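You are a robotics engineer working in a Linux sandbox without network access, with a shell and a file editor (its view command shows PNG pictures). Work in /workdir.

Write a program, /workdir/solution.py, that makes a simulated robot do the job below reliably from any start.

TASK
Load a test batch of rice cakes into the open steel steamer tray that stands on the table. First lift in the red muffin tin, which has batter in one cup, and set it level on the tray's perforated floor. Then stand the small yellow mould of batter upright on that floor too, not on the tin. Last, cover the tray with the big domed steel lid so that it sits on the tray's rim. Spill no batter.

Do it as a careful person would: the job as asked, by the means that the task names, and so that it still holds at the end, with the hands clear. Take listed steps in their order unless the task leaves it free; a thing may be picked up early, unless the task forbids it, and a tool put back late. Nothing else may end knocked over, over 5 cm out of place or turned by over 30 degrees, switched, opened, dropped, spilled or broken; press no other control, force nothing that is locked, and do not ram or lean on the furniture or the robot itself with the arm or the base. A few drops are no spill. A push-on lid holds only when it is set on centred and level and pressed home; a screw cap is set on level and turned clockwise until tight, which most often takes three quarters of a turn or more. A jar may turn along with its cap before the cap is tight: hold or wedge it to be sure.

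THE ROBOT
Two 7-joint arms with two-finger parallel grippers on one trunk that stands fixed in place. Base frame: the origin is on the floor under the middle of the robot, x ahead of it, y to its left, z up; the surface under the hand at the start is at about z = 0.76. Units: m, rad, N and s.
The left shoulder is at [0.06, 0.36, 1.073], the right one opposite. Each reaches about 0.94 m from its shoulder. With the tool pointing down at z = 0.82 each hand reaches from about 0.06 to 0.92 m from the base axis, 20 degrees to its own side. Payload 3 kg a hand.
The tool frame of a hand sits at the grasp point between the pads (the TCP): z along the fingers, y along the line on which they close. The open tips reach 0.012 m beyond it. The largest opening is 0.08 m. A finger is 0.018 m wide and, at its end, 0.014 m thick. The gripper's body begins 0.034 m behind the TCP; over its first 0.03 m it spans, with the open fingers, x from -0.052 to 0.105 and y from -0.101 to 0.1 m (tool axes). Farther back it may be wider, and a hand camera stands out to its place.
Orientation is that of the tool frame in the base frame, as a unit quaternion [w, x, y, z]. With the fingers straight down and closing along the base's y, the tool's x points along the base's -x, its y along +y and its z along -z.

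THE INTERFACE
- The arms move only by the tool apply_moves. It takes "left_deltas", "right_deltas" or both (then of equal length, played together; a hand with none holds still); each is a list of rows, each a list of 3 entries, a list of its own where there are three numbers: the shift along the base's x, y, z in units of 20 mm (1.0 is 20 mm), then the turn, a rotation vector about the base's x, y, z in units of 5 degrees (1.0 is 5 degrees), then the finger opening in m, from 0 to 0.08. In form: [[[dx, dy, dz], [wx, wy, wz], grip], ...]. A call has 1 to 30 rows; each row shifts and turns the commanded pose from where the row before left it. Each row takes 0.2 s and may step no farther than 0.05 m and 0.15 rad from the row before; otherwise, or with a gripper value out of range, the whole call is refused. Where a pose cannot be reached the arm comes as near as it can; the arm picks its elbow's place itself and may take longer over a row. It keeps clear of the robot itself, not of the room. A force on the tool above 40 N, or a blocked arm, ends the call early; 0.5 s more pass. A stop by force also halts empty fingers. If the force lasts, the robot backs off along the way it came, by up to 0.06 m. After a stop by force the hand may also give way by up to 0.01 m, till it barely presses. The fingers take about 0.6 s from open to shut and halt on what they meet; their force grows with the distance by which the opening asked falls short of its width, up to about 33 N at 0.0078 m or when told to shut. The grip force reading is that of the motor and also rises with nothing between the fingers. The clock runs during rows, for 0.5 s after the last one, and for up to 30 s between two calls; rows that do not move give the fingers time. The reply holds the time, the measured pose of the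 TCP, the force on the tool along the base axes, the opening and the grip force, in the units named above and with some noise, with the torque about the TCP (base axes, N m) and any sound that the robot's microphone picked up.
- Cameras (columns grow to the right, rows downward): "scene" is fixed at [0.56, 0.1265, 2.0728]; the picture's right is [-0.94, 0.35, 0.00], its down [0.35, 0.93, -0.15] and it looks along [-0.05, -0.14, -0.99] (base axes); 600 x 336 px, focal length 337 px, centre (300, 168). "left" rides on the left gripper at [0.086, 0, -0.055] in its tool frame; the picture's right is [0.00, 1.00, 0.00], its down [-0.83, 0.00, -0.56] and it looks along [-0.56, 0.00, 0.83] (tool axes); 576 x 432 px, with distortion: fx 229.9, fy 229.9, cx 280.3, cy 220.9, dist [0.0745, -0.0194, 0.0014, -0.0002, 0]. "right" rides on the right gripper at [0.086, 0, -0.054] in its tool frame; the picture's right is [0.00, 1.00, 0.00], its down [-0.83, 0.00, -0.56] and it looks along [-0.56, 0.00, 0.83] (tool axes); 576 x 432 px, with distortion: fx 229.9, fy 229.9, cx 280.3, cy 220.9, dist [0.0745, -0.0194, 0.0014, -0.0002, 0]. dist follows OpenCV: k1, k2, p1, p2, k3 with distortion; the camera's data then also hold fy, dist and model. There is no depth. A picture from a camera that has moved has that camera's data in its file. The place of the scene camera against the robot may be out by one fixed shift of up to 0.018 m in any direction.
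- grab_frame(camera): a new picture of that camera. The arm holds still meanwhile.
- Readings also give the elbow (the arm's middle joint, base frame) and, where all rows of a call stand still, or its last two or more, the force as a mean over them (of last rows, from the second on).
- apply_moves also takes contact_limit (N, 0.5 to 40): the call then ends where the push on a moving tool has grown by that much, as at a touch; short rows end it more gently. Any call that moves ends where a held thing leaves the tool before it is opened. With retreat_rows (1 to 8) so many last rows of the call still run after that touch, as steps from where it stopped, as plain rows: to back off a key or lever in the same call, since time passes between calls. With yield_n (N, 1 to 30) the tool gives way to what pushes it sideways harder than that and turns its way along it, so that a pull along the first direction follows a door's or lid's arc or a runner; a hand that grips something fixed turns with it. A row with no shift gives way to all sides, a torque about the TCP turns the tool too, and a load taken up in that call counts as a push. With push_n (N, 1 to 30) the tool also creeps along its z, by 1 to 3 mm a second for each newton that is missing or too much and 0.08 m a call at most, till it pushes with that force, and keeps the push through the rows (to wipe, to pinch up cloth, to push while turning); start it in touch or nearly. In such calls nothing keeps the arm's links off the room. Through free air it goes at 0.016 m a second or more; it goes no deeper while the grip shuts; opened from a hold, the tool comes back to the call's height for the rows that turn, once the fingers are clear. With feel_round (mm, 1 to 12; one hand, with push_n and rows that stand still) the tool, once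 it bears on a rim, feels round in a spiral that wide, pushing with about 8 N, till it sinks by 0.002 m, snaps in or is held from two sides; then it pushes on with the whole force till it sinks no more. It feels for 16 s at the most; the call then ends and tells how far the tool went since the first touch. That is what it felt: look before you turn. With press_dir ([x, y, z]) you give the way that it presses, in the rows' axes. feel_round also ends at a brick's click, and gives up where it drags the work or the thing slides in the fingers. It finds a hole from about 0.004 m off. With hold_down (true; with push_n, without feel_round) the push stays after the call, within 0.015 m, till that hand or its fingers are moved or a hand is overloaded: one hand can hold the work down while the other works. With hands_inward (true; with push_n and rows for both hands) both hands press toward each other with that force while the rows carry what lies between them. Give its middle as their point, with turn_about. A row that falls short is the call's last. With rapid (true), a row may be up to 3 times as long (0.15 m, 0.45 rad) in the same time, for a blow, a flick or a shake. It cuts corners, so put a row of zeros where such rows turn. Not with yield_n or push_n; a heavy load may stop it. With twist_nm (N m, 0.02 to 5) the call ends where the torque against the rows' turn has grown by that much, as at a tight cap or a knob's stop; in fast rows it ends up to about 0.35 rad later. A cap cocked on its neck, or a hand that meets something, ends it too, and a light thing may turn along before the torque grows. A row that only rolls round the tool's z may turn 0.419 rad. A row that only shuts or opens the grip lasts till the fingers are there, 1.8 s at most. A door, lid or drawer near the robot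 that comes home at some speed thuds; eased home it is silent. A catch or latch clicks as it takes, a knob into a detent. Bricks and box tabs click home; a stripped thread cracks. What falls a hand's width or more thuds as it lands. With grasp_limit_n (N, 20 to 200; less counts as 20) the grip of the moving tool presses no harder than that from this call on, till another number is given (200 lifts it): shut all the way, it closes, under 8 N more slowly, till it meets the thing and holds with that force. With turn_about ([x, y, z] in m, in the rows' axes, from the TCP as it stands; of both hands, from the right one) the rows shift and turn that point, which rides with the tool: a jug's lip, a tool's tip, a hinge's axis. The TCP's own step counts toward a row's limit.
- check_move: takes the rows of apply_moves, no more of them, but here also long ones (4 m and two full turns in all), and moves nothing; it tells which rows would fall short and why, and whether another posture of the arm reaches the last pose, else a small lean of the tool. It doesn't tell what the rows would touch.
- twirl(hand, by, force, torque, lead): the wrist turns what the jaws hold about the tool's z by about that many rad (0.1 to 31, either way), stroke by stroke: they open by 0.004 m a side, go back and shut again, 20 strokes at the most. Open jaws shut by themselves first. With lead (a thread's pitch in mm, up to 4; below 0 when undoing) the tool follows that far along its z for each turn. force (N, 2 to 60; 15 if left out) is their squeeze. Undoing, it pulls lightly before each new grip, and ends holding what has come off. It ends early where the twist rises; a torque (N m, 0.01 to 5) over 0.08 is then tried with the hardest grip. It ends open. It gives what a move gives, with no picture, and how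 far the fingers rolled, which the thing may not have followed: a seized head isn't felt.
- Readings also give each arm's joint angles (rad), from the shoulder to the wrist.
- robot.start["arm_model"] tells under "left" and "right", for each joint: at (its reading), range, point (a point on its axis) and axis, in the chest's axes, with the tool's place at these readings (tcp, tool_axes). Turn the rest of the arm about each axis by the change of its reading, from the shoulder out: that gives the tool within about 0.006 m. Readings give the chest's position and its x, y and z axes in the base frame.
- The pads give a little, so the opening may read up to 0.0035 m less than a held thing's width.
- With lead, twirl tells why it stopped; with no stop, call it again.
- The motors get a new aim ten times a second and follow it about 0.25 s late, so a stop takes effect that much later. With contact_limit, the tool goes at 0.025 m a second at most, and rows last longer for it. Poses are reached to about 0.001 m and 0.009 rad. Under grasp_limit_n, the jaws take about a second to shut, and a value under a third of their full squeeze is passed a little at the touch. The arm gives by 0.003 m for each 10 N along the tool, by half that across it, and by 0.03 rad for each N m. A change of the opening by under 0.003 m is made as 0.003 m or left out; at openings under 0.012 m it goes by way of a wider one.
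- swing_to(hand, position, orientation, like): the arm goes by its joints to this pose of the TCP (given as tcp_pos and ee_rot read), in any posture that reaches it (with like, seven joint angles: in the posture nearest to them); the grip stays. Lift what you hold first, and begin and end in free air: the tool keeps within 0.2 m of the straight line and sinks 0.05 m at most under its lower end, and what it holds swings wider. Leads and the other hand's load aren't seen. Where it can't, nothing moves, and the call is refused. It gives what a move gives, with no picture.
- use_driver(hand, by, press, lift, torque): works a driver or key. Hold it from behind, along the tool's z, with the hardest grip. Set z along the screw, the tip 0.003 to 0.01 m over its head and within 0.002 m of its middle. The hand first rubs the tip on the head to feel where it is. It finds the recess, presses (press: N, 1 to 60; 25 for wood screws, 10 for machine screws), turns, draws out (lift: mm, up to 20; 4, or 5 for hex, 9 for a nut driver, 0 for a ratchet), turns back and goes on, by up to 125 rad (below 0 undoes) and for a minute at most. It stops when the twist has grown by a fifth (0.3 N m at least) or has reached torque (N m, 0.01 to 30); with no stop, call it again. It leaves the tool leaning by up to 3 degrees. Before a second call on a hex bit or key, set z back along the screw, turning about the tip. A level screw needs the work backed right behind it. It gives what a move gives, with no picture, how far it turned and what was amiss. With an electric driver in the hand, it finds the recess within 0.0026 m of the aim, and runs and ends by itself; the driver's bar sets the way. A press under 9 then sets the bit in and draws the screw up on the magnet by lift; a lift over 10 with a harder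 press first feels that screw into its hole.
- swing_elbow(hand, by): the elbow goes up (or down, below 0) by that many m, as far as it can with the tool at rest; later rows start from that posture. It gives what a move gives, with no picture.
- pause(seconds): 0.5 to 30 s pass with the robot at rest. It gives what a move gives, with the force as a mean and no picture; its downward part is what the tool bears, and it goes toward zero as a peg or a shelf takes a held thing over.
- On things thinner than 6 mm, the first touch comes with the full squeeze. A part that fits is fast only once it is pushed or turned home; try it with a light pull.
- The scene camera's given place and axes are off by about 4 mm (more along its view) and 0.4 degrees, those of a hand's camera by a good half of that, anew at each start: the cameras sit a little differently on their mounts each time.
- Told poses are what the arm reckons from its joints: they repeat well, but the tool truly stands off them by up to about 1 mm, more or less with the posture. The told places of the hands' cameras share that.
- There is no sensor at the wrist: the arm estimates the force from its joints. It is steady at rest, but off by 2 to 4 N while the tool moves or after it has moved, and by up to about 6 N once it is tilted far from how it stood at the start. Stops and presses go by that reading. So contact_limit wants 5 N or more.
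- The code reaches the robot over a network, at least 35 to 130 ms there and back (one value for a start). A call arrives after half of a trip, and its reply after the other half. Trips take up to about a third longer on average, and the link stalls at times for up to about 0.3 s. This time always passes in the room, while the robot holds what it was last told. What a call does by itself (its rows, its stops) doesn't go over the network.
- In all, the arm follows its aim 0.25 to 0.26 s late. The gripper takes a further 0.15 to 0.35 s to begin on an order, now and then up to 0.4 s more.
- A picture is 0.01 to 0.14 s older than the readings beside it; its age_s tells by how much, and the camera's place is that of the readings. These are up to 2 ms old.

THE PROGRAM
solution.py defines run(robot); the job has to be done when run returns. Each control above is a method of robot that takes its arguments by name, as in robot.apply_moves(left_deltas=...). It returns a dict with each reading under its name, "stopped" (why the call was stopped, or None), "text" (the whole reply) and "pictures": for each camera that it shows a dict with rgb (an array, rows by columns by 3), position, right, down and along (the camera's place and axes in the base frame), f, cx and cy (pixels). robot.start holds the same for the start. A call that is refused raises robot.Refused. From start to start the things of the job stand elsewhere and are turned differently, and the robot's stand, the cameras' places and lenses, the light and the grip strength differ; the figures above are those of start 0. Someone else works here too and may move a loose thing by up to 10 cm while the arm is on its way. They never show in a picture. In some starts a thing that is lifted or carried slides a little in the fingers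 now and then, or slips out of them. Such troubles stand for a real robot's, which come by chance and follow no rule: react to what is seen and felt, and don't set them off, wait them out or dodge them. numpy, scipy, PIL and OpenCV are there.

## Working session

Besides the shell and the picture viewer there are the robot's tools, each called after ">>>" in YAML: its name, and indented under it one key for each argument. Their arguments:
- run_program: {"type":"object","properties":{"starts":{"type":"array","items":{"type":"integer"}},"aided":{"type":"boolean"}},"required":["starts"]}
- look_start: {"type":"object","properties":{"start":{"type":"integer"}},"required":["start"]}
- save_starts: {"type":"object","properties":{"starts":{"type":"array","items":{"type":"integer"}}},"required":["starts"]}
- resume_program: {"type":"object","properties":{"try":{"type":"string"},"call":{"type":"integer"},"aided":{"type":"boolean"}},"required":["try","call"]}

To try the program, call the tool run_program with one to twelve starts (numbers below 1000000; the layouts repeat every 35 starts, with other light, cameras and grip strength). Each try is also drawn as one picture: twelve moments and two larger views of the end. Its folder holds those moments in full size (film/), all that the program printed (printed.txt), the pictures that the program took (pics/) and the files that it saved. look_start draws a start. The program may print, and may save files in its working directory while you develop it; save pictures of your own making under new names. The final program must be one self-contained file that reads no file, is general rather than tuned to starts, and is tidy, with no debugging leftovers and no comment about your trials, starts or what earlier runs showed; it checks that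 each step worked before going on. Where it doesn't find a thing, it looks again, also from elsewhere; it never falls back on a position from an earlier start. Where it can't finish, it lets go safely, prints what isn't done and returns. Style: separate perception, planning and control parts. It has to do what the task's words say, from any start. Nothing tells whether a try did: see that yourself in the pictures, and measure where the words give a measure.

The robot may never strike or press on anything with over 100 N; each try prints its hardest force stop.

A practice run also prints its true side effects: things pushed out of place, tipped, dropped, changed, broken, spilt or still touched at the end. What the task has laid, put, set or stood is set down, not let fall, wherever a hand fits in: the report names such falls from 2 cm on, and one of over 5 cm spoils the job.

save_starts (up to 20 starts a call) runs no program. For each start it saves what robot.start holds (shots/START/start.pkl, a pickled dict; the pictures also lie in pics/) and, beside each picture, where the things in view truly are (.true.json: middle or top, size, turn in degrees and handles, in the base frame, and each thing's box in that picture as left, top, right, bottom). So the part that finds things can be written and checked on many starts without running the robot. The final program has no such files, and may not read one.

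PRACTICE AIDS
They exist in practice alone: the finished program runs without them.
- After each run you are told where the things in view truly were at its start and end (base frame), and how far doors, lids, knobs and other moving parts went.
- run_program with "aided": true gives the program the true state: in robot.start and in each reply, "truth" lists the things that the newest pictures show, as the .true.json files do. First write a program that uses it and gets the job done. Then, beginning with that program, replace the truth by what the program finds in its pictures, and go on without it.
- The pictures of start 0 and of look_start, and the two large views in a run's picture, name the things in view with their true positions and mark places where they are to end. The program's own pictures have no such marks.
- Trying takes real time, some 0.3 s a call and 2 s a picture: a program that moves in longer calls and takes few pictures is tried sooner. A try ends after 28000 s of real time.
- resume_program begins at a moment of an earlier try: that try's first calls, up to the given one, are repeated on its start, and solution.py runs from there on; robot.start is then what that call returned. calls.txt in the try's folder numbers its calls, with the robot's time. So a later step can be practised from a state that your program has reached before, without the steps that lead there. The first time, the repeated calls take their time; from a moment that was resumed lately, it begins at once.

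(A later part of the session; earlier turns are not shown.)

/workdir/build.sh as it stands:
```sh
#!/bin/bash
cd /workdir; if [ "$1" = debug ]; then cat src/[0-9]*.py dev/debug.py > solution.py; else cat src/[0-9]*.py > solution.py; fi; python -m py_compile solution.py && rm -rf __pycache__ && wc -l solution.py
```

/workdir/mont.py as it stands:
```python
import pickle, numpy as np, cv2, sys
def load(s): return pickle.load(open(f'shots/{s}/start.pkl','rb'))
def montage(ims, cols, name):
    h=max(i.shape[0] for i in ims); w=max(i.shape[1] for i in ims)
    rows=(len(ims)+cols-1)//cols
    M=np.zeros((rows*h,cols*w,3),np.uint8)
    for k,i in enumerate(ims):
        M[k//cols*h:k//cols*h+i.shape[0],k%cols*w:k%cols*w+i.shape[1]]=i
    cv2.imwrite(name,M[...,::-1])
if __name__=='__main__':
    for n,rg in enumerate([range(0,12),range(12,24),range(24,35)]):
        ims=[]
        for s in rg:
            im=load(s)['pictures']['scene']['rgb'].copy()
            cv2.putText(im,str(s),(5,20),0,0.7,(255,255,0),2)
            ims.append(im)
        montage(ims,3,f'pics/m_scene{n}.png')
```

```bash
cd /workdir && cat src/5_*.py src/6_*.py
```

```text
# ----------------------------------------------------------------------------
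# Control
# ----------------------------------------------------------------------------

class Setback(Exception):
    """A step did not work; it may be tried again."""


@dataclass(frozen=True)
class Pace:
    """The longest shift and turn of one row."""
    shift: float
    turn: float


FREE = Pace(0.04, 0.12)
NEAR = Pace(0.02, 0.08)
CARRY = Pace(0.017, 0.06)
GENTLE = Pace(0.008, 0.02)
FEEL = Pace(0.004, 0.02)
ROWS_A_CALL = 30
ROUGHLY = 0.08
TOUCH_FORCE = 8


class Arms:
    """Both arms, with the readings that they share."""

    def __init__(self, robot):
        self.robot = robot
        self.readings = robot.start
        self.by_side = {side: Arm(self, side) for side in SHOULDERS}

    def __getitem__(self, side):
        return self.by_side[side]

    def __iter__(self):
        return iter(self.by_side.values())

    def other(self, side):
        return self["left" if side == "right" else "right"]

    def call(self, control, **arguments):
        try:
            self.readings = getattr(self.robot, control)(**arguments)
        except self.robot.Refused as refusal:
            raise Setback(f"the robot refused a move: {refusal}") from refusal
        return self.readings["stopped"]


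class Arm:
    def __init__(self, arms, side):
        self.arms = arms
        self.side = side
        self.opening = 0.08
        self.opening_before_grip = 0.08
        self.trail = []
        self.mount_error = np.zeros(6)
        self.first_joints = list(self.reading("joint angles"))

    def reading(self, name):
        return self.arms.readings[f"{self.side}_{name}"]

    @property
    def pose(self):
        w, x, y, z = self.reading("ee_rot")
        return Pose(np.array(self.reading("tcp_pos"), float), Rotation.from_quat([x, y, z, w]).as_matrix())

    @property
    def width(self):
        return self.reading("grip_width")

    @property
    def is_holding(self):
        return self.opening == 0 and self.width > 0.006

    def solids(self):
        return gripper_solids(self.pose, self.width)

    def look(self, hidden=None):
        picture = self.arms.robot.grab_frame(camera=self.side)["pictures"][self.side]
        return View(self.side, picture, self.mount_error, self.solids() if hidden is None else hidden)

    # --- Moving ---

    def rows(self, poses):
        steps = [start.step_to(end) for start, end in zip(poses, poses[1:])]
        return [[(shift / 0.02).tolist(), (turn / np.radians(5)).tolist(), self.opening] for shift, turn in steps]

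    def apply(self, rows, **options):
        return self.arms.call("apply_moves", **{f"{self.side}_deltas": rows}, **options)

    def can_follow(self, waypoints):
        poses = [self.pose]
        for waypoint in waypoints:
            poses += straight_path(poses[-1], waypoint, 3)[1:]
        reply = self.arms.robot.check_move(**{f"{self.side}_deltas": self.rows(poses)})
        return "fall short" not in reply["text"]

    def drive(self, target, pace, **options):
        """Moves straight toward the target with what it holds; gives the reason if it was stopped."""
        held, stop = self.is_holding, None
        shift, turn = self.pose.step_to(target)
        turning = np.linalg.norm(turn) + abs(tool_yaw(target) - tool_yaw(self.pose) - turn[2])
        count = int(max(np.linalg.norm(shift) / pace.shift, turning / pace.turn)) + 1
        rows = self.rows(straight_path(self.pose, target, count))
        while rows and not stop:
            stop, rows = self.apply(rows[:ROWS_A_CALL], **options), rows[ROWS_A_CALL:]
        if held and not self.is_holding:
            raise Setback("it slipped out of the fingers")
        return stop

    def move(self, target, pace=FREE, within=0.005):
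        """Moves to the target and checks that it got there."""
        for _ in range(2):
            stop = self.drive(target, pace)
            if stop:
                raise Setback(f"the {self.side} arm was {stop}")
            shift, turn = self.pose.step_to(target)
            if np.linalg.norm(shift) < within and np.linalg.norm(turn) < 6 * within:
                return
        raise Setback(f"the {self.side} arm fell short")

    def view_from(self, pose):
        """A picture from about this pose; the camera's true place comes with it."""
        self.move(pose, within=ROUGHLY)
        return self.look()

    def feel(self, target):
        """Moves slowly toward the target and stops at a touch; tells whether there was one."""
        return self.drive(target, FEEL, contact_limit=TOUCH_FORCE) is not None

    def withdraw(self):
        """Draws the open fingers back from a thing, and up over the tray's rim."""
        self.move(self.pose.drawn_back(0.08), NEAR, within=ROUGHLY)
        if self.pose.p[2] < HOVER_Z:
            self.move(self.pose.at_height(HOVER_Z), NEAR, within=ROUGHLY)

    def unwind(self, pose):
        """Takes the empty hand to a pose in free air, with the arm in about the posture that it began in."""
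        with suppress(Setback):
            self.move(pose, within=ROUGHLY)
            if np.abs(np.subtract(self.reading("joint angles"), self.first_joints))[:6].max() < 1.0:
                return
        x, y, z, w = Rotation.from_matrix(pose.R).as_quat()
        self.arms.call("swing_to", hand=self.side, position=pose.p.tolist(), orientation=[w, x, y, z],
                       like=self.first_joints)

    # --- Holding ---

    def set_opening(self, opening):
        """A stop by force halts the fingers, so the order is then given again."""
        self.opening = opening
        for _ in range(3):
            if not self.apply(self.rows([self.pose] * 2)):
                break

    def take(self, grasp, widths):
        """Feels its way in along the fingers, shuts them and checks the width of what they hold."""
        self.move(grasp.drawn_back(0.035), NEAR, within=0.003)
        if self.feel(grasp) and np.linalg.norm(grasp.p - self.pose.p) > 0.004:
            raise Setback("the fingers met something on their way in")
        self.opening_before_grip, self.trail = self.opening, []
        self.set_opening(0.0)
        if not widths[0] < self.width < widths[1]:
            raise Setback(f"the fingers shut to {self.width:.3f} m, which is not the grip that was planned")

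    def carry(self, target, pace=CARRY):
        self.trail.append(self.pose)
        self.move(target, pace, within=0.004)

    def lower_to_rest(self, expected):
        """Lowers what is held till it stands, and gives how far over the expected pose that is.

        The force reading is rough, so a touch that comes early has to come again.
        """
        for _ in range(4):
            start_z = self.pose.p[2]
            if not self.feel(expected.shifted(-0.012 * UP)):
                raise Setback("nothing bore it where it was to be set down")
            if self.pose.p[2] < expected.p[2] + 0.004 or start_z - self.pose.p[2] < 0.003:
                break
        return self.pose.p[2] - expected.p[2]

    def let_go(self):
        self.set_opening(self.opening_before_grip)
        self.withdraw()

    def put_back(self):
        """Sets what is held down where it was taken, or else on whatever lies below."""
        try:
            for pose in self.trail[:0:-1]:
                self.move(pose, CARRY)
            self.lower_to_rest(self.trail[0])
        except Setback:
            if self.is_holding:
                self.lower_to_rest(self.pose.at_height(TABLE_Z + 0.024))

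    def get_free(self):
        """After a setback: empties the hand without dropping anything, and takes it out of the way."""
        with suppress(Setback):
            if self.opening == 0 and self.trail:
                self.set_opening(0.0)
                if self.is_holding:
                    self.put_back()
        with suppress(Setback):
            if self.opening == 0:
                self.set_opening(self.opening_before_grip)
            self.withdraw()


# ----------------------------------------------------------------------------
# The job
# ----------------------------------------------------------------------------

ATTEMPTS = 8


class Job:
    """Each step makes one try, from however things stand, and tells whether its result is seen to be right."""

    def __init__(self, robot):
        self.arms = Arms(robot)
        self.tray = None
        self.rim_bias = {}
        self.places = {}
        self.set_by_hand = set()
        self.lid_aim = np.zeros(3)

    def steps(self):
        return [("finding the tray and the lid", self.survey),
                ("setting the tin on the tray's floor", lambda: self.load(TIN)),
                ("standing the mould on the tray's floor", lambda: self.load(MOULD)),
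                ("covering the tray with the lid", self.cover)]

    def attempt(self, name, step):
        for _ in range(ATTEMPTS):
            try:
                if step():
                    return True
            except Setback as setback:
                print(f"While {name}: {setback}.")
                self.recover()
        return False

    def recover(self):
        for arm in self.arms:
            arm.get_free()
        if self.tray is not None:
            for arm in self.arms:
                with suppress(Setback):
                    arm.unwind(watch_pose(arm.side, self.tray))

    def stand_aside(self, arm):
        arm.move(watch_pose(arm.side, self.tray), within=ROUGHLY)

    # --- Looking ---

    def search(self, name, find, first_side):
        """Looks over the table from one place after another till find gives something."""
        arms = (self.arms[first_side], self.arms.other(first_side))
        for poses in zip(*(survey_poses(arm.side, self.tray) for arm in arms)):
            for arm, pose in zip(arms, poses):
                found = find(arm.view_from(pose))
                if found is not None:
                    return found
        raise Setback(f"the {name} is nowhere to be seen")

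    def survey(self):
        """Measures the tray, and with its lattice of holes the hand cameras' errors; finds the lid."""
        self.tray = self.search("tray", find_tray, "right").pose
        sightings = []
        for arm in (self.arms["right"], self.arms["left"]):
            sightings += filter(None, [find_tray(arm.view_from(pose))
                                       for pose in calibration_poses(arm.side, self.tray)])
            self.stand_aside(arm)
        middle = np.median([sighting.pose.p for sighting in sightings] + [self.tray.p], axis=0)
        sightings = [sighting for sighting in sightings if level_distance(sighting.pose.p, middle) < 0.012]
        if len(sightings) < 3:
            raise Setback("the views of the tray do not agree")
        tray, mount_errors = calibrate(sightings)
        self.tray = turn_to_handles(tray, [sighting.view for sighting in sightings])
        for arm in self.arms:
            arm.mount_error = mount_errors[arm.side]
            rim = find_rim(arm.look(), self.tray.p)
            if rim is None or level_distance(rim, self.tray.p) > RIM_DOUBT:
                raise Setback("the tray's rim is not where its floor is")
            self.rim_bias[arm.side] = rim - self.tray.p
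        self.places["lid"] = self.search("lid", lambda view: spot_lid(view, self.tray), "left")
        return True

    def follow_tray(self, watcher):
        """Follows the tray, and what stands in it, if it has been moved; tells whether it has."""
        moved = False
        for _ in range(2):
            view = watcher.view_from(watch_pose(watcher.side, self.tray))
            tray = find_moved_tray(view, self.tray, self.rim_bias[watcher.side])
            if tray is None:
                break
            self.places.update({name: tray @ self.tray.inverse() @ pose
                                for name, pose in self.places.items() if in_tray(pose, self.tray)})
            self.tray, moved = tray, True
        return moved

    # --- The tin and the mould ---

    def load(self, dish):
        self.places[dish.name] = self.search(dish.name, lambda view: dish.find(view, self.tray), "right")
        if not self.is_placed(dish):
            transfer = self.choose_transfer(dish)
            arm = self.arms[transfer.side]
            self.set_down(dish, arm, self.pick_up(dish, arm, transfer))
        return self.is_placed(dish)

    def is_placed(self, dish):
        """A dish that fell into its place still has to be set down there."""
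        return dish.name in self.set_by_hand and dish.is_placed(self.places[dish.name], self.tray, self.places)

    def see(self, dish, arm):
        """Updates the dish's place from the arm's camera; gives how far that has shifted it."""
        before = self.places[dish.name]
        pose = dish.find(arm.look(), self.tray, before)
        if pose is None:
            raise Setback(f"the {dish.name} is not where it was expected")
        self.places[dish.name] = pose
        return level_distance(pose.p, before.p)

    def transfers(self, dish, side):
        return [transfer for transfer in plan_transfers(dish, self.places[dish.name], self.tray, self.places)
                if side in (None, transfer.side)]

    def choose_transfer(self, dish):
        for side in dict.fromkeys(transfer.side for transfer in self.transfers(dish, None)):
            self.follow_tray(self.arms.other(side))
            for transfer in self.transfers(dish, side)[:3]:
                if self.arms[side].can_follow(transfer.waypoints()):
                    return transfer
        raise Setback(f"the {dish.name} or its place in the tray is out of reach")

    def replan(self, dish, transfer):
        """The same way of moving the dish, brought up to what has been seen since."""
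        return min(self.transfers(dish, transfer.side), default=transfer,
                   key=lambda option: abs(tool_yaw(option.grasp) - tool_yaw(transfer.grasp)))

    def look_again(self, dish, arm, transfer, pose, slack):
        arm.move(pose, within=0.03)
        if self.see(dish, arm) > slack:
            raise Setback(f"the {dish.name} has been moved")
        return self.replan(dish, transfer)

    def pick_up(self, dish, arm, transfer):
        """Closes in on the dish, looking on the way in case it has been moved, and lifts it."""
        arm.opening = dish.opening
        transfer = self.look_again(dish, arm, transfer, transfer.far_look, 0.03)
        transfer = self.look_again(dish, arm, transfer, transfer.near_look, 0.012)
        self.set_by_hand.discard(dish.name)
        arm.take(transfer.grasp, dish.held_widths)
        arm.carry(transfer.lifted)
        if arm.width < dish.held_widths[0]:
            raise Setback(f"the {dish.name} has slid in the fingers and needs a new grip")
        return transfer

    def set_down(self, dish, arm, transfer):
        """Carries the dish to its goal, wherever the tray is by then, and looks at how it stands."""
        watcher = self.arms.other(arm.side)
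        arm.carry(transfer.arrival)
        if self.follow_tray(watcher):
            transfer = self.replan(dish, transfer)
            arm.carry(transfer.arrival)
        arm.carry(transfer.release.shifted(0.03 * UP))
        if arm.lower_to_rest(transfer.release) > 0.025:
            raise Setback(f"the {dish.name} came to rest too high")
        self.places[dish.name] = transfer.goal
        self.set_by_hand.add(dish.name)
        arm.let_go()
        self.see(dish, arm)

    # --- The lid ---

    def cover(self):
        arm, watcher = self.arms["left"], self.arms["right"]
        arm.opening = 0.06
        if "lid" not in self.places:
            self.places["lid"] = self.look_for_lid()
        if not in_tray(self.places["lid"], self.tray):
            self.stand_aside(watcher)
            self.follow_tray(arm)
        lid = self.see_lid()
        if "lid" in self.set_by_hand and lid_is_seated(lid, self.tray):
            return True
        self.take_lid(arm, lid)
        if in_tray(lid, self.tray):
            self.lid_aim += lid_correction(lid)
        else:
            self.bring_lid(arm, watcher, lid)
        self.seat_lid(arm, watcher)
        return lid_is_seated(self.see_lid(), self.tray)

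    def look_for_lid(self):
        """A lid that is not seen on the table is looked for, from close by, on the tray."""
        try:
            return self.search("lid", lambda view: spot_lid(view, self.tray), "left")
        except Setback:
            return Pose.level(at_height(self.tray.p, LID_SEATED_Z), toward_tray("left", self.tray))

    def see_lid(self):
        """Measures the lid from both sides of its handle."""
        arm, guess = self.arms["left"], self.places.pop("lid")
        views = [arm.view_from(pose) for pose in handle_view_poses(facing_tray(guess, self.tray))]
        if in_tray(guess, self.tray):
            views.append(self.arms["right"].view_from(broadside_pose(self.tray)))
            lid = measure_lid(views, guess, ANY_WAY, 0.03)
        else:
            lid = measure_lid(views, guess, ON_A_SURFACE, 0.12)
        if lid is None:
            raise Setback("the lid's handle is not where it was expected")
        self.places["lid"] = lid
        return lid

    def take_lid(self, arm, lid):
        grasp = facing_tray(lid, self.tray) @ LID_PINCH
        arm.move(grasp.drawn_back(0.08), NEAR)
        fit = fit_outline(LID_SHAPE, lid, [arm.look()], ON_A_SURFACE)
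        if fit.support < 0.6 or level_distance(fit.pose.p, lid.p) > 0.008:
            raise Setback("the lid has been moved")
        self.set_by_hand.discard("lid")
        arm.take(grasp, (0.008, 0.018))
        del self.places["lid"]

    def bring_lid(self, arm, watcher, lid):
        """From the table, out from under the tray's handles, to over the tray."""
        arm.carry(arm.pose.shifted(0.04 * UP), GENTLE)
        arm.carry(arm.pose.shifted(lid_escape(lid, self.tray) + 0.015 * UP))
        arm.carry(arm.pose.at_height(LID_CARRY_Z + LID_PINCH.p[2]))
        if measure_slide(arm.pose @ LID_PINCH.inverse(), arm.look(hidden=())) > 0.01:
            raise Setback("the lid has slid in the fingers and needs a new grip")
        self.follow_tray(watcher)
        arm.carry(lid_arrival(self.tray))
        if self.follow_tray(watcher):
            arm.carry(lid_arrival(self.tray))

    def seat_lid(self, arm, watcher):
        """Levels and centres the hanging lid over the rim, lowers it till it rests, and lets go."""
        arm.carry(arm.pose.at_height(LID_HOVER_Z + LID_PINCH.p[2]))
        watcher.move(broadside_pose(self.tray), within=ROUGHLY)
        for _ in range(3):
            own_view, side_view = arm.look(hidden=()), watcher.look(watcher.solids() + arm.solids())
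            lid = measure_held_lid(arm.pose @ LID_PINCH.inverse(), own_view, side_view)
            goal = Pose.level(at_height(self.tray.p + self.lid_aim, lid.p[2]), lid.yaw)
            arm.move(goal @ lid.inverse() @ arm.pose, FEEL)
            if level_distance([lid.p, skirt_middle(lid)], goal.p).max() < 0.003:
                break
        arm.lower_to_rest(arm.pose.shifted((LID_SEATED_Z - goal.p[2]) * UP))
        self.places["lid"] = goal.at_height(LID_SEATED_Z)
        self.set_by_hand.add("lid")
        arm.let_go()


def run(robot):
    job = Job(robot)
    undone = job.steps()
    while undone and job.attempt(*undone[0]):
        undone.pop(0)
    if job.tray is not None:
        for arm in job.arms:
            with suppress(Setback):
                job.stand_aside(arm)
    if undone:
        print("Not done: " + "; ".join(name for name, _ in undone) + ".")
    else:
        print("Done: the tin and the mould stand in the tray, and the lid sits on its rim.")
```

```bash
cd /workdir && ./build.sh && awk 'length > 120' solution.py | wc -l && (python -m pyflakes solution.py 2>/dev/null || true) && grep -n -i -E "debug|trial|start [0-9]|open\(|truth|np\.save|imwrite" solution.py; ls; ls runs 2>/dev/null | tail -5; cat dev/m21.py; cat dev/rep.py
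```

```text
1439 solution.py
0
build.sh
dev
mont.py
pics
runs
shots
solution.py
src
start0
summ.py
027_start23
027_start33
028_start0
028_start24
028_start27
import sys,glob,json,cv2,numpy as np
sys.path.insert(0,'/workdir')
from mont import montage
run=sys.argv[1]
ims=[]
for d in sorted(glob.glob(f'runs/{run}_start*')):
    js=sorted(glob.glob(d+'/pics/*.json'))
    L=[(j.split('/')[-1][:-5],json.load(open(j))) for j in js]
    # last right-hand picture from about z=1.06 before the first lid view
    lidn=[int(n[:3]) for n,m in L if 'left' in n and int(n[:3])>60 and 1.0<m['position'][2]<1.04]
    c=[n for n,m in L if 'right' in n and 1.04<m['position'][2]<1.09 and int(n[:3])<lidn[0]]
    im=cv2.imread(f'{d}/pics/{c[-1]}.png')[...,::-1].copy()
    im=im[0:360,50:530].copy()
    cv2.putText(im,d.split('start')[1]+' '+c[-1],(5,20),0,0.7,(255,255,0),2)
    ims.append(im)
montage(ims,4,f'pics/m_{run}.png')
"""Compact report of debug runs: troubles, widths while carrying, moved things, final errors."""
import sys,re,glob
for run in sorted(sum((glob.glob(f'/workdir/runs/{a}*') for a in sys.argv[1:]),[])):
    L=open(run+'/log.txt').read().split('\n'); out=[]; ws=[]; last={}; held=False; t=0; prevF=None; low=[]
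    for l in L:
        m=re.match(r'\s+([\d.]+) ([lr]) (\S+) \[(.*?)\] w ([\d.]+) F \[(.*?)\] q \[(.*?)\] ?(.*)',l)
        if m:
            t=float(m[1]); w=float(m[5])
            if 0.006<w<0.034 and w>0.016 and (not ws or abs(ws[-1]-w)>0.0008): ws.append(w)
            if m[8] and 'as much as' not in m[8]: out.append(f'{t} {m[2]} STOP at [{m[4]}] w{w} {m[8][-55:]}')
        elif l.startswith(('While','Not done','Trace')): out.append(f'{t} '+l[:140])
        elif 'FIT' in l:
            s=float(re.search(r'sup ([\d.]+)',l)[1]); last['fit']=l
            if 0.5<s<0.88: low.append(f'{l.split()[2] if l.split()[1] in "rn" else l.split()[1]}:{s}')
        elif 'TRUTH' in l:
            k=l.strip()[6:11]; last.setdefault(k,[]).append((t,l.strip()[11:]))
        elif 'CAL' in l: last['cal']=re.search(r'ERR (\[.*?\])',l)[1] if 'ERR' in l else ''
        elif 'RIM' in l and 'None' in l: low.append('rimNone')
        elif 'CHECK' in l and 'fall short' in l: low.append('short')
    def P(k,i): 
        try: return eval(last[k][i][1].rsplit(')',1)[0]+')')
        except Exception: return None
    tr=P(' tray',-1); s=f"{run.split('/')[-1]} t={t} tinw={ws} cal={last.get('cal')} {' '.join(low)}"
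    if tr:
        import numpy as np; c=np.array(tr[0]); s+=f" trayMoved={np.round((c-P(' tray',0)[0])[:2]*1000).tolist()}"
        for k in('n tin','mould','r lid'):
            p=P(k,-1)
            if p: s+=f" | {k[-5:].strip()} {np.round((np.array(p[0])-c)[:2]*1000).astype(int).tolist()} z{p[0][2]} t{p[1]}"
    print(s)
    for o in out: print('     ',o)
```

>>> run_program:
  starts: [2054,2092,2133,2158,2184,2205,2243,2282,2321,2362,2400,2445]

```text
start 2054: the program ran to its end; ended at 167 s after 98 calls; force stops 0; side effects: none; picture: runs/029_start2054/film.png
truly, at the start (base frame, m): spare muffin tin middle [0.46, -0.28, 0.776], turned 0.0 degrees; upper steamer tray top [0.82, -0.1, 0.763], turned -70.0 degrees; puto mould middle [0.419, -0.032, 0.775], turned -135.0 degrees; steamer lid middle [0.57, 0.3, 0.874], turned -90.0 degrees; rim of the upper steamer tray top [0.82, -0.1, 0.866], turned -78.0 degrees
truly, at the end (base frame, m): steamer lid middle [0.821, -0.1, 0.984], turned -31.0 degrees; anthurium leaf middle [1.012, -0.454, 1.012], turned to 0.1 degrees (shut -25.0, open 35.0); anthurium flower middle [1.076, -0.507, 1.108], turned to 0.0 degrees (shut -25.0, open 35.0); part-topped muffin tin middle [0.74, -0.552, 0.776], turned 127.0 degrees
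truly, parts that move: anthurium leaf turns from -25 (shut) to 35 (open) degrees: 0 at the start, 0 to 0 on the way, 0 at the end; anthurium leaf turns from -25 (shut) to 35 (open) degrees: 0.1 at the start, 0.1 to 0.1 on the way, 0.1 at the end; anthurium leaf turns from -25 (shut) to 35 (open) degrees: 0 at the start, 0 to 0 on the way, 0 at the end; anthurium flower turns from -25 (shut) to 35 (open) degrees: -0 at the start, -0 to -0 on the way, -0 at the end; anthurium leaf turns from -25 (shut) to 35 (open) degrees: 0.1 at the start, 0.1 to 0.1 on the way, 0.1 at the end; anthurium leaf turns from -25 (shut) to 35 (open) degrees: 0.1 at the start, 0.1 to 0.1 on the way, 0.1 at the end; anthurium flower turns from -25 (shut) to 35 (open) degrees: 0 at the start, 0 to 0 on the way, 0 at the end; anthurium leaf turns from -25 (shut) to 35 (open) degrees: 0.1 at the start, 0.1 to 0.1 on the way, 0.1 at the end
Done: the tin and the mould stand in the tray, and the lid sits on its rim.

start 2092: the program ran to its end; ended at 198 s after 121 calls; force stops 0; side effects: none; picture: runs/029_start2092/film.png
truly, at the start (base frame, m): spare muffin tin middle [0.36, -0.38, 0.776], turned 0.0 degrees; upper steamer tray top [0.72, -0.2, 0.763], turned -70.0 degrees; puto mould middle [0.32, -0.196, 0.775], turned -93.0 degrees; steamer lid middle [0.47, 0.2, 0.874], turned -90.0 degrees; rim of the upper steamer tray top [0.72, -0.2, 0.866], turned -78.0 degrees
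truly, at the end (base frame, m): steamer lid middle [0.72, -0.201, 0.984], turned -41.0 degrees; anthurium leaf middle [0.912, -0.554, 1.012], turned to 0.1 degrees (shut -25.0, open 35.0)
truly, parts that move: anthurium leaf turns from -25 (shut) to 35 (open) degrees: 0.1 at the start, 0.1 to 0.1 on the way, 0.1 at the end; anthurium leaf turns from -25 (shut) to 35 (open) degrees: 0 at the start, 0 to 0 on the way, 0 at the end; anthurium leaf turns from -25 (shut) to 35 (open) degrees: 0 at the start, 0 to 0 on the way, 0 at the end; anthurium flower turns from -25 (shut) to 35 (open) degrees: -0 at the start, -0 to -0 on the way, -0 at the end; anthurium leaf turns from -25 (shut) to 35 (open) degrees: 0.1 at the start, 0.1 to 0.1 on the way, 0.1 at the end; anthurium leaf turns from -25 (shut) to 35 (open) degrees: 0.1 at the start, 0.1 to 0.1 on the way, 0.1 at the end; anthurium leaf turns from -25 (shut) to 35 (open) degrees: 0.1 at the start, 0.1 to 0.1 on the way, 0.1 at the end; anthurium's soil slides from 0 (shut) to 1 (open) mm: -0 at the start, -0 to -0 on the way, -0 at the end
While covering the tray with the lid: it slipped out of the fingers.
Done: the tin and the mould stand in the tray, and the lid sits on its rim.

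start 2133: the program ran to its end; ended at 165 s after 98 calls; force stops 0; side effects: none; picture: runs/029_start2133/film.png
truly, at the start (base frame, m): spare muffin tin middle [0.36, -0.23, 0.776], turned 0.0 degrees; upper steamer tray top [0.72, -0.05, 0.763], turned -70.0 degrees; puto mould middle [0.308, -0.01, 0.775], turned 131.0 degrees; steamer lid middle [0.47, 0.35, 0.874], turned -90.0 degrees; rim of the upper steamer tray top [0.72, -0.05, 0.866], turned -78.0 degrees; upper steamer tray middle [0.72, -0.05, 0.85], turned -70.0 degrees; anthurium leaf middle [0.912, -0.404, 1.012], turned to 0.1 degrees (shut -25.0, open 35.0)
truly, at the end (base frame, m): steamer lid middle [0.72, -0.049, 0.984], turned -32.0 degrees; anthurium leaf middle [0.912, -0.404, 1.012], turned to 0.1 degrees (shut -25.0, open 35.0); anthurium flower middle [0.976, -0.457, 1.108], turned to 0.0 degrees (shut -25.0, open 35.0); anthurium flower middle [1.035, -0.328, 1.143], turned to -0.0 degrees (shut -25.0, open 35.0); part-topped muffin tin middle [0.64, -0.502, 0.776], turned 127.0 degrees; anthurium leaf middle [0.94, -0.473, 0.93], turned to 0.1 degrees (shut -25.0, open 35.0)
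truly, parts that move: anthurium leaf turns from -25 (shut) to 35 (open) degrees: 0.1 at the start, 0 to 0.1 on the way, 0 at the end; anthurium leaf turns from -25 (shut) to 35 (open) degrees: 0 at the start, 0 to 0 on the way, 0 at the end; anthurium leaf turns from -25 (shut) to 35 (open) degrees: 0.1 at the start, 0.1 to 0.1 on the way, 0.1 at the end; anthurium leaf turns from -25 (shut) to 35 (open) degrees: 0 at the start, 0 to 0 on the way, 0 at the end; anthurium flower turns from -25 (shut) to 35 (open) degrees: -0 at the start, -0 to -0 on the way, -0 at the end; anthurium leaf turns from -25 (shut) to 35 (open) degrees: 0.1 at the start, 0.1 to 0.1 on the way, 0.1 at the end; anthurium leaf turns from -25 (shut) to 35 (open) degrees: 0.1 at the start, 0.1 to 0.1 on the way, 0.1 at the end; anthurium flower turns from -25 (shut) to 35 (open) degrees: 0 at the start, 0 to 0 on the way, 0 at the end
Done: the tin and the mould stand in the tray, and the lid sits on its rim.

start 2158: the program ran to its end; ended at 171 s after 98 calls; force stops 0; side effects: none; picture: runs/029_start2158/film.png
truly, at the start (base frame, m): spare muffin tin middle [0.41, -0.23, 0.776], turned 0.0 degrees; upper steamer tray top [0.77, -0.05, 0.763], turned -70.0 degrees; puto mould middle [0.302, -0.014, 0.775], turned -82.0 degrees; steamer lid middle [0.52, 0.35, 0.874], turned -90.0 degrees; rim of the upper steamer tray top [0.77, -0.05, 0.866], turned -78.0 degrees; upper steamer tray middle [0.77, -0.05, 0.85], turned -70.0 degrees
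truly, at the end (base frame, m): steamer lid middle [0.769, -0.051, 0.984], turned -30.0 degrees; anthurium leaf middle [0.962, -0.404, 1.012], turned to 0.1 degrees (shut -25.0, open 35.0); anthurium flower middle [1.026, -0.457, 1.108], turned to 0.0 degrees (shut -25.0, open 35.0); anthurium flower middle [1.085, -0.328, 1.143], turned to -0.0 degrees (shut -25.0, open 35.0); part-topped muffin tin middle [0.69, -0.502, 0.776], turned 127.0 degrees; anthurium leaf middle [0.99, -0.473, 0.93], turned to 0.1 degrees (shut -25.0, open 35.0)
truly, parts that move: anthurium leaf turns from -25 (shut) to 35 (open) degrees: 0 at the start, 0 to 0 on the way, 0 at the end; anthurium leaf turns from -25 (shut) to 35 (open) degrees: 0.1 at the start, 0.1 to 0.1 on the way, 0.1 at the end; anthurium leaf turns from -25 (shut) to 35 (open) degrees: 0 at the start, 0 to 0 on the way, 0 at the end; anthurium leaf turns from -25 (shut) to 35 (open) degrees: 0 at the start, 0 to 0 on the way, 0 at the end; anthurium flower turns from -25 (shut) to 35 (open) degrees: -0 at the start, -0 to -0 on the way, -0 at the end; anthurium leaf turns from -25 (shut) to 35 (open) degrees: 0.1 at the start, 0.1 to 0.1 on the way, 0.1 at the end; anthurium leaf turns from -25 (shut) to 35 (open) degrees: 0.1 at the start, 0.1 to 0.1 on the way, 0.1 at the end; anthurium flower turns from -25 (shut) to 35 (open) degrees: 0 at the start, 0 to 0 on the way, 0 at the end
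Done: the tin and the mould stand in the tray, and the lid sits on its rim.

start 2184: the program ran to its end; ended at 166 s after 98 calls; force stops 0; side effects: none; picture: runs/029_start2184/film.png
truly, at the start (base frame, m): spare muffin tin middle [0.36, -0.23, 0.776], turned 0.0 degrees; upper steamer tray top [0.72, -0.05, 0.763], turned -70.0 degrees; puto mould middle [0.314, 0.066, 0.775], turned -171.0 degrees; steamer lid middle [0.47, 0.35, 0.874], turned -90.0 degrees; rim of the upper steamer tray top [0.72, -0.05, 0.866], turned -78.0 degrees; anthurium leaf middle [0.912, -0.404, 1.012], turned to 0.1 degrees (shut -25.0, open 35.0); anthurium flower middle [0.976, -0.457, 1.108], turned to 0.0 degrees (shut -25.0, open 35.0); upper steamer tray middle [0.72, -0.05, 0.85], turned -70.0 degrees; anthurium flower middle [1.035, -0.328, 1.143], turned to -0.0 degrees (shut -25.0, open 35.0); anthurium leaf middle [1.021, -0.255, 0.998], turned to 0.0 degrees (shut -25.0, open 35.0); anthurium leaf middle [1.062, -0.287, 1.096], turned to 0.0 degrees (shut -25.0, open 35.0); anthurium leaf middle [0.94, -0.473, 0.93], turned to 0.1 degrees (shut -25.0, open 35.0); part-topped muffin tin middle [0.64, -0.502, 0.776], turned 127.0 degrees
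truly, at the end (base frame, m): steamer lid middle [0.72, -0.05, 0.984], turned -32.0 degrees; anthurium leaf middle [0.912, -0.404, 1.012], turned to 0.1 degrees (shut -25.0, open 35.0); anthurium flower middle [0.976, -0.457, 1.108], turned to 0.0 degrees (shut -25.0, open 35.0); anthurium flower middle [1.035, -0.328, 1.143], turned to -0.0 degrees (shut -25.0, open 35.0); anthurium leaf middle [0.94, -0.473, 0.93], turned to 0.1 degrees (shut -25.0, open 35.0); part-topped muffin tin middle [0.64, -0.502, 0.776], turned 127.0 degrees
truly, parts that move: anthurium leaf turns from -25 (shut) to 35 (open) degrees: 0.1 at the start, 0.1 to 0.1 on the way, 0.1 at the end; anthurium flower turns from -25 (shut) to 35 (open) degrees: 0 at the start, 0 to 0 on the way, 0 at the end; anthurium flower turns from -25 (shut) to 35 (open) degrees: -0 at the start, -0 to -0 on the way, -0 at the end; anthurium leaf turns from -25 (shut) to 35 (open) degrees: 0 at the start, 0 to 0 on the way, 0 at the end; anthurium leaf turns from -25 (shut) to 35 (open) degrees: 0 at the start, 0 to 0 on the way, 0 at the end; anthurium leaf turns from -25 (shut) to 35 (open) degrees: 0.1 at the start, 0.1 to 0.1 on the way, 0.1 at the end; anthurium leaf turns from -25 (shut) to 35 (open) degrees: 0 at the start, 0 to 0 on the way, 0 at the end; anthurium leaf turns from -25 (shut) to 35 (open) degrees: 0.1 at the start, 0.1 to 0.1 on the way, 0.1 at the end
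Done: the tin and the mould stand in the tray, and the lid sits on its rim.

start 2205: the program ran to its end; ended at 168 s after 98 calls; force stops 0; side effects: none; picture: runs/029_start2205/film.png
truly, at the start (base frame, m): spare muffin tin middle [0.36, -0.28, 0.776], turned 0.0 degrees; upper steamer tray top [0.72, -0.1, 0.763], turned -70.0 degrees; puto mould middle [0.265, 0.008, 0.775], turned -127.0 degrees; steamer lid middle [0.47, 0.3, 0.874], turned -90.0 degrees; rim of the upper steamer tray top [0.72, -0.1, 0.866], turned -78.0 degrees; upper steamer tray middle [0.72, -0.1, 0.85], turned -70.0 degrees
truly, at the end (base frame, m): steamer lid middle [0.721, -0.1, 0.984], turned -35.0 degrees; anthurium leaf middle [0.912, -0.453, 1.012], turned to 0.1 degrees (shut -25.0, open 35.0); anthurium flower middle [0.976, -0.507, 1.108], turned to 0.0 degrees (shut -25.0, open 35.0); part-topped muffin tin middle [0.64, -0.552, 0.776], turned 127.0 degrees
truly, parts that move: anthurium leaf turns from -25 (shut) to 35 (open) degrees: 0.1 at the start, 0.1 to 0.1 on the way, 0.1 at the end; anthurium leaf turns from -25 (shut) to 35 (open) degrees: 0 at the start, 0 to 0 on the way, 0 at the end; anthurium leaf turns from -25 (shut) to 35 (open) degrees: 0 at the start, 0 to 0 on the way, 0 at the end; anthurium flower turns from -25 (shut) to 35 (open) degrees: -0 at the start, -0 to -0 on the way, 0 at the end; anthurium leaf turns from -25 (shut) to 35 (open) degrees: 0.1 at the start, 0.1 to 0.1 on the way, 0.1 at the end; anthurium leaf turns from -25 (shut) to 35 (open) degrees: 0.1 at the start, 0.1 to 0.1 on the way, 0.1 at the end; anthurium leaf turns from -25 (shut) to 35 (open) degrees: 0.1 at the start, 0.1 to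 0.1 on the way, 0.1 at the end; anthurium's soil slides from 0 (shut) to 1 (open) mm: -0 at the start, -0 to -0 on the way, -0 at the end
Done: the tin and the mould stand in the tray, and the lid sits on its rim.

start 2243: the program ran to its end; ended at 239 s after 143 calls; force stops 0; side effects: tin spare tipped; spare muffin tin was let fall 3 cm into its place; picture: runs/029_start2243/film.png
truly, at the start (base frame, m): spare muffin tin middle [0.36, -0.28, 0.776], turned 0.0 degrees; upper steamer tray top [0.72, -0.1, 0.763], turned -70.0 degrees; puto mould middle [0.321, -0.06, 0.775], turned 157.0 degrees; steamer lid middle [0.47, 0.3, 0.874], turned -90.0 degrees; rim of the upper steamer tray top [0.72, -0.1, 0.866], turned -78.0 degrees; upper steamer tray middle [0.72, -0.1, 0.85], turned -70.0 degrees
truly, at the end (base frame, m): spare muffin tin middle [0.56, -0.186, 0.852], turned -62.0 degrees; upper steamer tray top [0.72, -0.1, 0.763], turned -70.0 degrees; puto mould middle [0.321, -0.06, 0.775], turned 157.0 degrees; steamer lid middle [0.47, 0.3, 0.874], turned -90.0 degrees; rim of the upper steamer tray top [0.72, -0.1, 0.866], turned -78.0 degrees; anthurium leaf middle [0.912, -0.453, 1.012], turned to 0.1 degrees (shut -25.0, open 35.0); anthurium flower middle [0.976, -0.507, 1.108], turned to 0.0 degrees (shut -25.0, open 35.0); part-topped muffin tin middle [0.64, -0.552, 0.776], turned 127.0 degrees
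truly, parts that move: anthurium leaf turns from -25 (shut) to 35 (open) degrees: 0.1 at the start, 0.1 to 0.1 on the way, 0.1 at the end; anthurium leaf turns from -25 (shut) to 35 (open) degrees: 0 at the start, 0 to 0 on the way, 0 at the end; anthurium leaf turns from -25 (shut) to 35 (open) degrees: 0 at the start, 0 to 0 on the way, 0 at the end; anthurium flower turns from -25 (shut) to 35 (open) degrees: -0 at the start, -0 to -0 on the way, -0 at the end; anthurium leaf turns from -25 (shut) to 35 (open) degrees: 0.1 at the start, 0.1 to 0.1 on the way, 0.1 at the end; anthurium leaf turns from -25 (shut) to 35 (open) degrees: 0.1 at the start, 0.1 to 0.1 on the way, 0.1 at the end; anthurium flower turns from -25 (shut) to 35 (open) degrees: 0 at the start, 0 to 0 on the way, 0 at the end; anthurium leaf turns from -25 (shut) to 35 (open) degrees: 0.1 at the start, 0.1 to 0.1 on the way, 0.1 at the end
While setting the tin on the tray's floor: it slipped out of the fingers.
While setting the tin on the tray's floor: the tin is not where it was expected.
While setting the tin on the tray's floor: the tin is not where it was expected.
While setting the tin on the tray's floor: the tin is not where it was expected.
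While setting the tin on the tray's floor: the tin is not where it was expected.
While setting the tin on the tray's floor: the tin is not where it was expected.
While setting the tin on the tray's floor: the tin is not where it was expected.
While setting the tin on the tray's floor: the tin is not where it was expected.
Not done: setting the tin on the tray's floor; standing the mould on the tray's floor; covering the tray with the lid.

start 2282: the program ran to its end; ended at 163 s after 98 calls; force stops 0; side effects: none; picture: runs/029_start2282/film.png
truly, at the start (base frame, m): spare muffin tin middle [0.41, -0.23, 0.776], turned 0.0 degrees; upper steamer tray top [0.77, -0.05, 0.763], turned -70.0 degrees; puto mould middle [0.316, 0.007, 0.775], turned -15.0 degrees; steamer lid middle [0.52, 0.35, 0.874], turned -90.0 degrees; rim of the upper steamer tray top [0.77, -0.05, 0.866], turned -78.0 degrees
truly, at the end (base frame, m): steamer lid middle [0.771, -0.049, 0.984], turned -30.0 degrees; anthurium leaf middle [0.962, -0.404, 1.012], turned to 0.1 degrees (shut -25.0, open 35.0); anthurium flower middle [1.026, -0.457, 1.108], turned to 0.0 degrees (shut -25.0, open 35.0); anthurium flower middle [1.085, -0.328, 1.143], turned to -0.0 degrees (shut -25.0, open 35.0); part-topped muffin tin middle [0.69, -0.502, 0.776], turned 127.0 degrees; anthurium leaf middle [0.99, -0.473, 0.93], turned to 0.1 degrees (shut -25.0, open 35.0)
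truly, parts that move: anthurium leaf turns from -25 (shut) to 35 (open) degrees: 0 at the start, 0 to 0 on the way, 0 at the end; anthurium leaf turns from -25 (shut) to 35 (open) degrees: 0.1 at the start, 0.1 to 0.1 on the way, 0.1 at the end; anthurium leaf turns from -25 (shut) to 35 (open) degrees: 0 at the start, 0 to 0 on the way, 0 at the end; anthurium leaf turns from -25 (shut) to 35 (open) degrees: 0 at the start, 0 to 0 on the way, 0 at the end; anthurium flower turns from -25 (shut) to 35 (open) degrees: -0 at the start, -0 to -0 on the way, -0 at the end; anthurium leaf turns from -25 (shut) to 35 (open) degrees: 0.1 at the start, 0.1 to 0.1 on the way, 0.1 at the end; anthurium leaf turns from -25 (shut) to 35 (open) degrees: 0.1 at the start, 0.1 to 0.1 on the way, 0.1 at the end; anthurium flower turns from -25 (shut) to 35 (open) degrees: 0 at the start, 0 to 0 on the way, 0 at the end
Done: the tin and the mould stand in the tray, and the lid sits on its rim.

start 2321: the program ran to its end; ended at 167 s after 99 calls; force stops 0; side effects: none; picture: runs/029_start2321/film.png
truly, at the start (base frame, m): spare muffin tin middle [0.36, -0.28, 0.776], turned 0.0 degrees; upper steamer tray top [0.72, -0.1, 0.763], turned -70.0 degrees; puto mould middle [0.319, -0.077, 0.775], turned -110.0 degrees; steamer lid middle [0.47, 0.3, 0.874], turned -90.0 degrees; rim of the upper steamer tray top [0.72, -0.1, 0.866], turned -78.0 degrees; anthurium leaf middle [0.912, -0.454, 1.012], turned to 0.1 degrees (shut -25.0, open 35.0); sauce ladle middle [0.82, 0.39, 0.79], turned -6.0 degrees
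truly, at the end (base frame, m): steamer lid middle [0.722, -0.101, 0.984], turned -35.0 degrees; anthurium leaf middle [0.912, -0.454, 1.012], turned to 0.1 degrees (shut -25.0, open 35.0); anthurium flower middle [0.976, -0.507, 1.108], turned to 0.0 degrees (shut -25.0, open 35.0); part-topped muffin tin middle [0.64, -0.552, 0.776], turned 127.0 degrees
truly, parts that move: anthurium leaf turns from -25 (shut) to 35 (open) degrees: 0.1 at the start, 0.1 to 0.1 on the way, 0.1 at the end; anthurium leaf turns from -25 (shut) to 35 (open) degrees: 0.1 at the start, 0.1 to 0.1 on the way, 0.1 at the end; anthurium leaf turns from -25 (shut) to 35 (open) degrees: 0 at the start, 0 to 0 on the way, 0 at the end; anthurium flower turns from -25 (shut) to 35 (open) degrees: -0 at the start, -0 to -0 on the way, -0 at the end; anthurium leaf turns from -25 (shut) to 35 (open) degrees: 0.1 at the start, 0.1 to 0.1 on the way, 0.1 at the end; anthurium leaf turns from -25 (shut) to 35 (open) degrees: 0.1 at the start, 0.1 to 0.1 on the way, 0.1 at the end; anthurium flower turns from -25 (shut) to 35 (open) degrees: 0 at the start, 0 to 0 on the way, 0 at the end; anthurium flower turns from -25 (shut) to 35 (open) degrees: 0 at the start, 0 to 0 on the way, 0 at the end
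Done: the tin and the mould stand in the tray, and the lid sits on its rim.

start 2362: the program ran to its end; ended at 162 s after 99 calls; force stops 0; side effects: none; picture: runs/029_start2362/film.png
truly, at the start (base frame, m): spare muffin tin middle [0.36, -0.23, 0.776], turned 0.0 degrees; upper steamer tray top [0.72, -0.05, 0.763], turned -70.0 degrees; puto mould middle [0.33, 0.071, 0.775], turned -109.0 degrees; steamer lid middle [0.47, 0.35, 0.874], turned -90.0 degrees; rim of the upper steamer tray top [0.72, -0.05, 0.866], turned -78.0 degrees; upper steamer tray middle [0.72, -0.05, 0.85], turned -70.0 degrees; sauce ladle middle [0.82, 0.44, 0.79], turned -6.0 degrees; anthurium leaf middle [0.912, -0.404, 1.012], turned to 0.1 degrees (shut -25.0, open 35.0)
truly, at the end (base frame, m): steamer lid middle [0.721, -0.05, 0.984], turned -32.0 degrees; anthurium leaf middle [0.912, -0.404, 1.012], turned to 0.1 degrees (shut -25.0, open 35.0); anthurium flower middle [0.976, -0.457, 1.108], turned to 0.0 degrees (shut -25.0, open 35.0); anthurium flower middle [1.035, -0.328, 1.143], turned to -0.0 degrees (shut -25.0, open 35.0); anthurium leaf middle [0.94, -0.473, 0.93], turned to 0.1 degrees (shut -25.0, open 35.0); part-topped muffin tin middle [0.64, -0.502, 0.776], turned 127.0 degrees
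truly, parts that move: anthurium leaf turns from -25 (shut) to 35 (open) degrees: 0.1 at the start, 0 to 0.1 on the way, 0 at the end; anthurium leaf turns from -25 (shut) to 35 (open) degrees: 0.1 at the start, 0.1 to 0.1 on the way, 0.1 at the end; anthurium leaf turns from -25 (shut) to 35 (open) degrees: 0 at the start, 0 to 0 on the way, 0 at the end; anthurium leaf turns from -25 (shut) to 35 (open) degrees: 0 at the start, 0 to 0 on the way, 0 at the end; anthurium flower turns from -25 (shut) to 35 (open) degrees: -0 at the start, -0 to -0 on the way, -0 at the end; anthurium leaf turns from -25 (shut) to 35 (open) degrees: 0.1 at the start, 0.1 to 0.1 on the way, 0.1 at the end; anthurium leaf turns from -25 (shut) to 35 (open) degrees: 0.1 at the start, 0.1 to 0.1 on the way, 0.1 at the end; anthurium flower turns from -25 (shut) to 35 (open) degrees: 0 at the start, 0 to 0 on the way, 0 at the end
Done: the tin and the mould stand in the tray, and the lid sits on its rim.

start 2400: the program ran to its end; ended at 168 s after 98 calls; force stops 0; side effects: none; picture: runs/029_start2400/film.png
truly, at the start (base frame, m): spare muffin tin middle [0.41, -0.33, 0.776], turned 0.0 degrees; upper steamer tray top [0.77, -0.15, 0.763], turned -70.0 degrees; puto mould middle [0.299, -0.023, 0.775], turned -5.0 degrees; steamer lid middle [0.52, 0.25, 0.874], turned -90.0 degrees; rim of the upper steamer tray top [0.77, -0.15, 0.866], turned -78.0 degrees
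truly, at the end (base frame, m): steamer lid middle [0.77, -0.151, 0.984], turned -36.0 degrees; anthurium leaf middle [0.962, -0.503, 1.012], turned to 0.1 degrees (shut -25.0, open 35.0); anthurium flower middle [1.026, -0.557, 1.108], turned to 0.0 degrees (shut -25.0, open 35.0)
truly, parts that move: anthurium leaf turns from -25 (shut) to 35 (open) degrees: 0 at the start, 0 to 0.1 on the way, 0.1 at the end; anthurium leaf turns from -25 (shut) to 35 (open) degrees: 0.1 at the start, 0.1 to 0.1 on the way, 0.1 at the end; anthurium leaf turns from -25 (shut) to 35 (open) degrees: 0 at the start, 0 to 0 on the way, 0 at the end; anthurium leaf turns from -25 (shut) to 35 (open) degrees: 0 at the start, 0 to 0 on the way, 0 at the end; anthurium flower turns from -25 (shut) to 35 (open) degrees: -0 at the start, -0 to -0 on the way, -0 at the end; anthurium leaf turns from -25 (shut) to 35 (open) degrees: 0.1 at the start, 0.1 to 0.1 on the way, 0.1 at the end; anthurium leaf turns from -25 (shut) to 35 (open) degrees: 0.1 at the start, 0.1 to 0.1 on the way, 0.1 at the end; anthurium flower turns from -25 (shut) to 35 (open) degrees: 0 at the start, 0 to 0 on the way, 0 at the end
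Done: the tin and the mould stand in the tray, and the lid sits on its rim.

start 2445: the program ran to its end; ended at 177 s after 101 calls; force stops 0; side effects: none; picture: runs/029_start2445/film.png
truly, at the start (base frame, m): spare muffin tin middle [0.41, -0.23, 0.776], turned 0.0 degrees; upper steamer tray top [0.77, -0.05, 0.763], turned -70.0 degrees; puto mould middle [0.317, 0.021, 0.775], turned 155.0 degrees; steamer lid middle [0.52, 0.35, 0.874], turned -90.0 degrees; rim of the upper steamer tray top [0.77, -0.05, 0.866], turned -78.0 degrees
truly, at the end (base frame, m): steamer lid middle [0.77, -0.05, 0.984], turned -30.0 degrees; anthurium leaf middle [0.962, -0.404, 1.012], turned to 0.1 degrees (shut -25.0, open 35.0); anthurium flower middle [1.026, -0.457, 1.108], turned to 0.0 degrees (shut -25.0, open 35.0); anthurium flower middle [1.085, -0.328, 1.143], turned to -0.0 degrees (shut -25.0, open 35.0); part-topped muffin tin middle [0.69, -0.502, 0.776], turned 127.0 degrees; anthurium leaf middle [0.99, -0.473, 0.93], turned to 0.1 degrees (shut -25.0, open 35.0)
truly, parts that move: anthurium leaf turns from -25 (shut) to 35 (open) degrees: 0 at the start, 0 to 0 on the way, 0 at the end; anthurium leaf turns from -25 (shut) to 35 (open) degrees: 0.1 at the start, 0.1 to 0.1 on the way, 0.1 at the end; anthurium leaf turns from -25 (shut) to 35 (open) degrees: 0 at the start, 0 to 0 on the way, 0 at the end; anthurium leaf turns from -25 (shut) to 35 (open) degrees: 0 at the start, 0 to 0 on the way, 0 at the end; anthurium flower turns from -25 (shut) to 35 (open) degrees: -0 at the start, -0 to -0 on the way, -0 at the end; anthurium leaf turns from -25 (shut) to 35 (open) degrees: 0.1 at the start, 0.1 to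 0.1 on the way, 0.1 at the end; anthurium leaf turns from -25 (shut) to 35 (open) degrees: 0.1 at the start, 0.1 to 0.1 on the way, 0.1 at the end; anthurium flower turns from -25 (shut) to 35 (open) degrees: 0 at the start, 0 to 0 on the way, 0 at the end
Done: the tin and the mould stand in the tray, and the lid sits on its rim.
```

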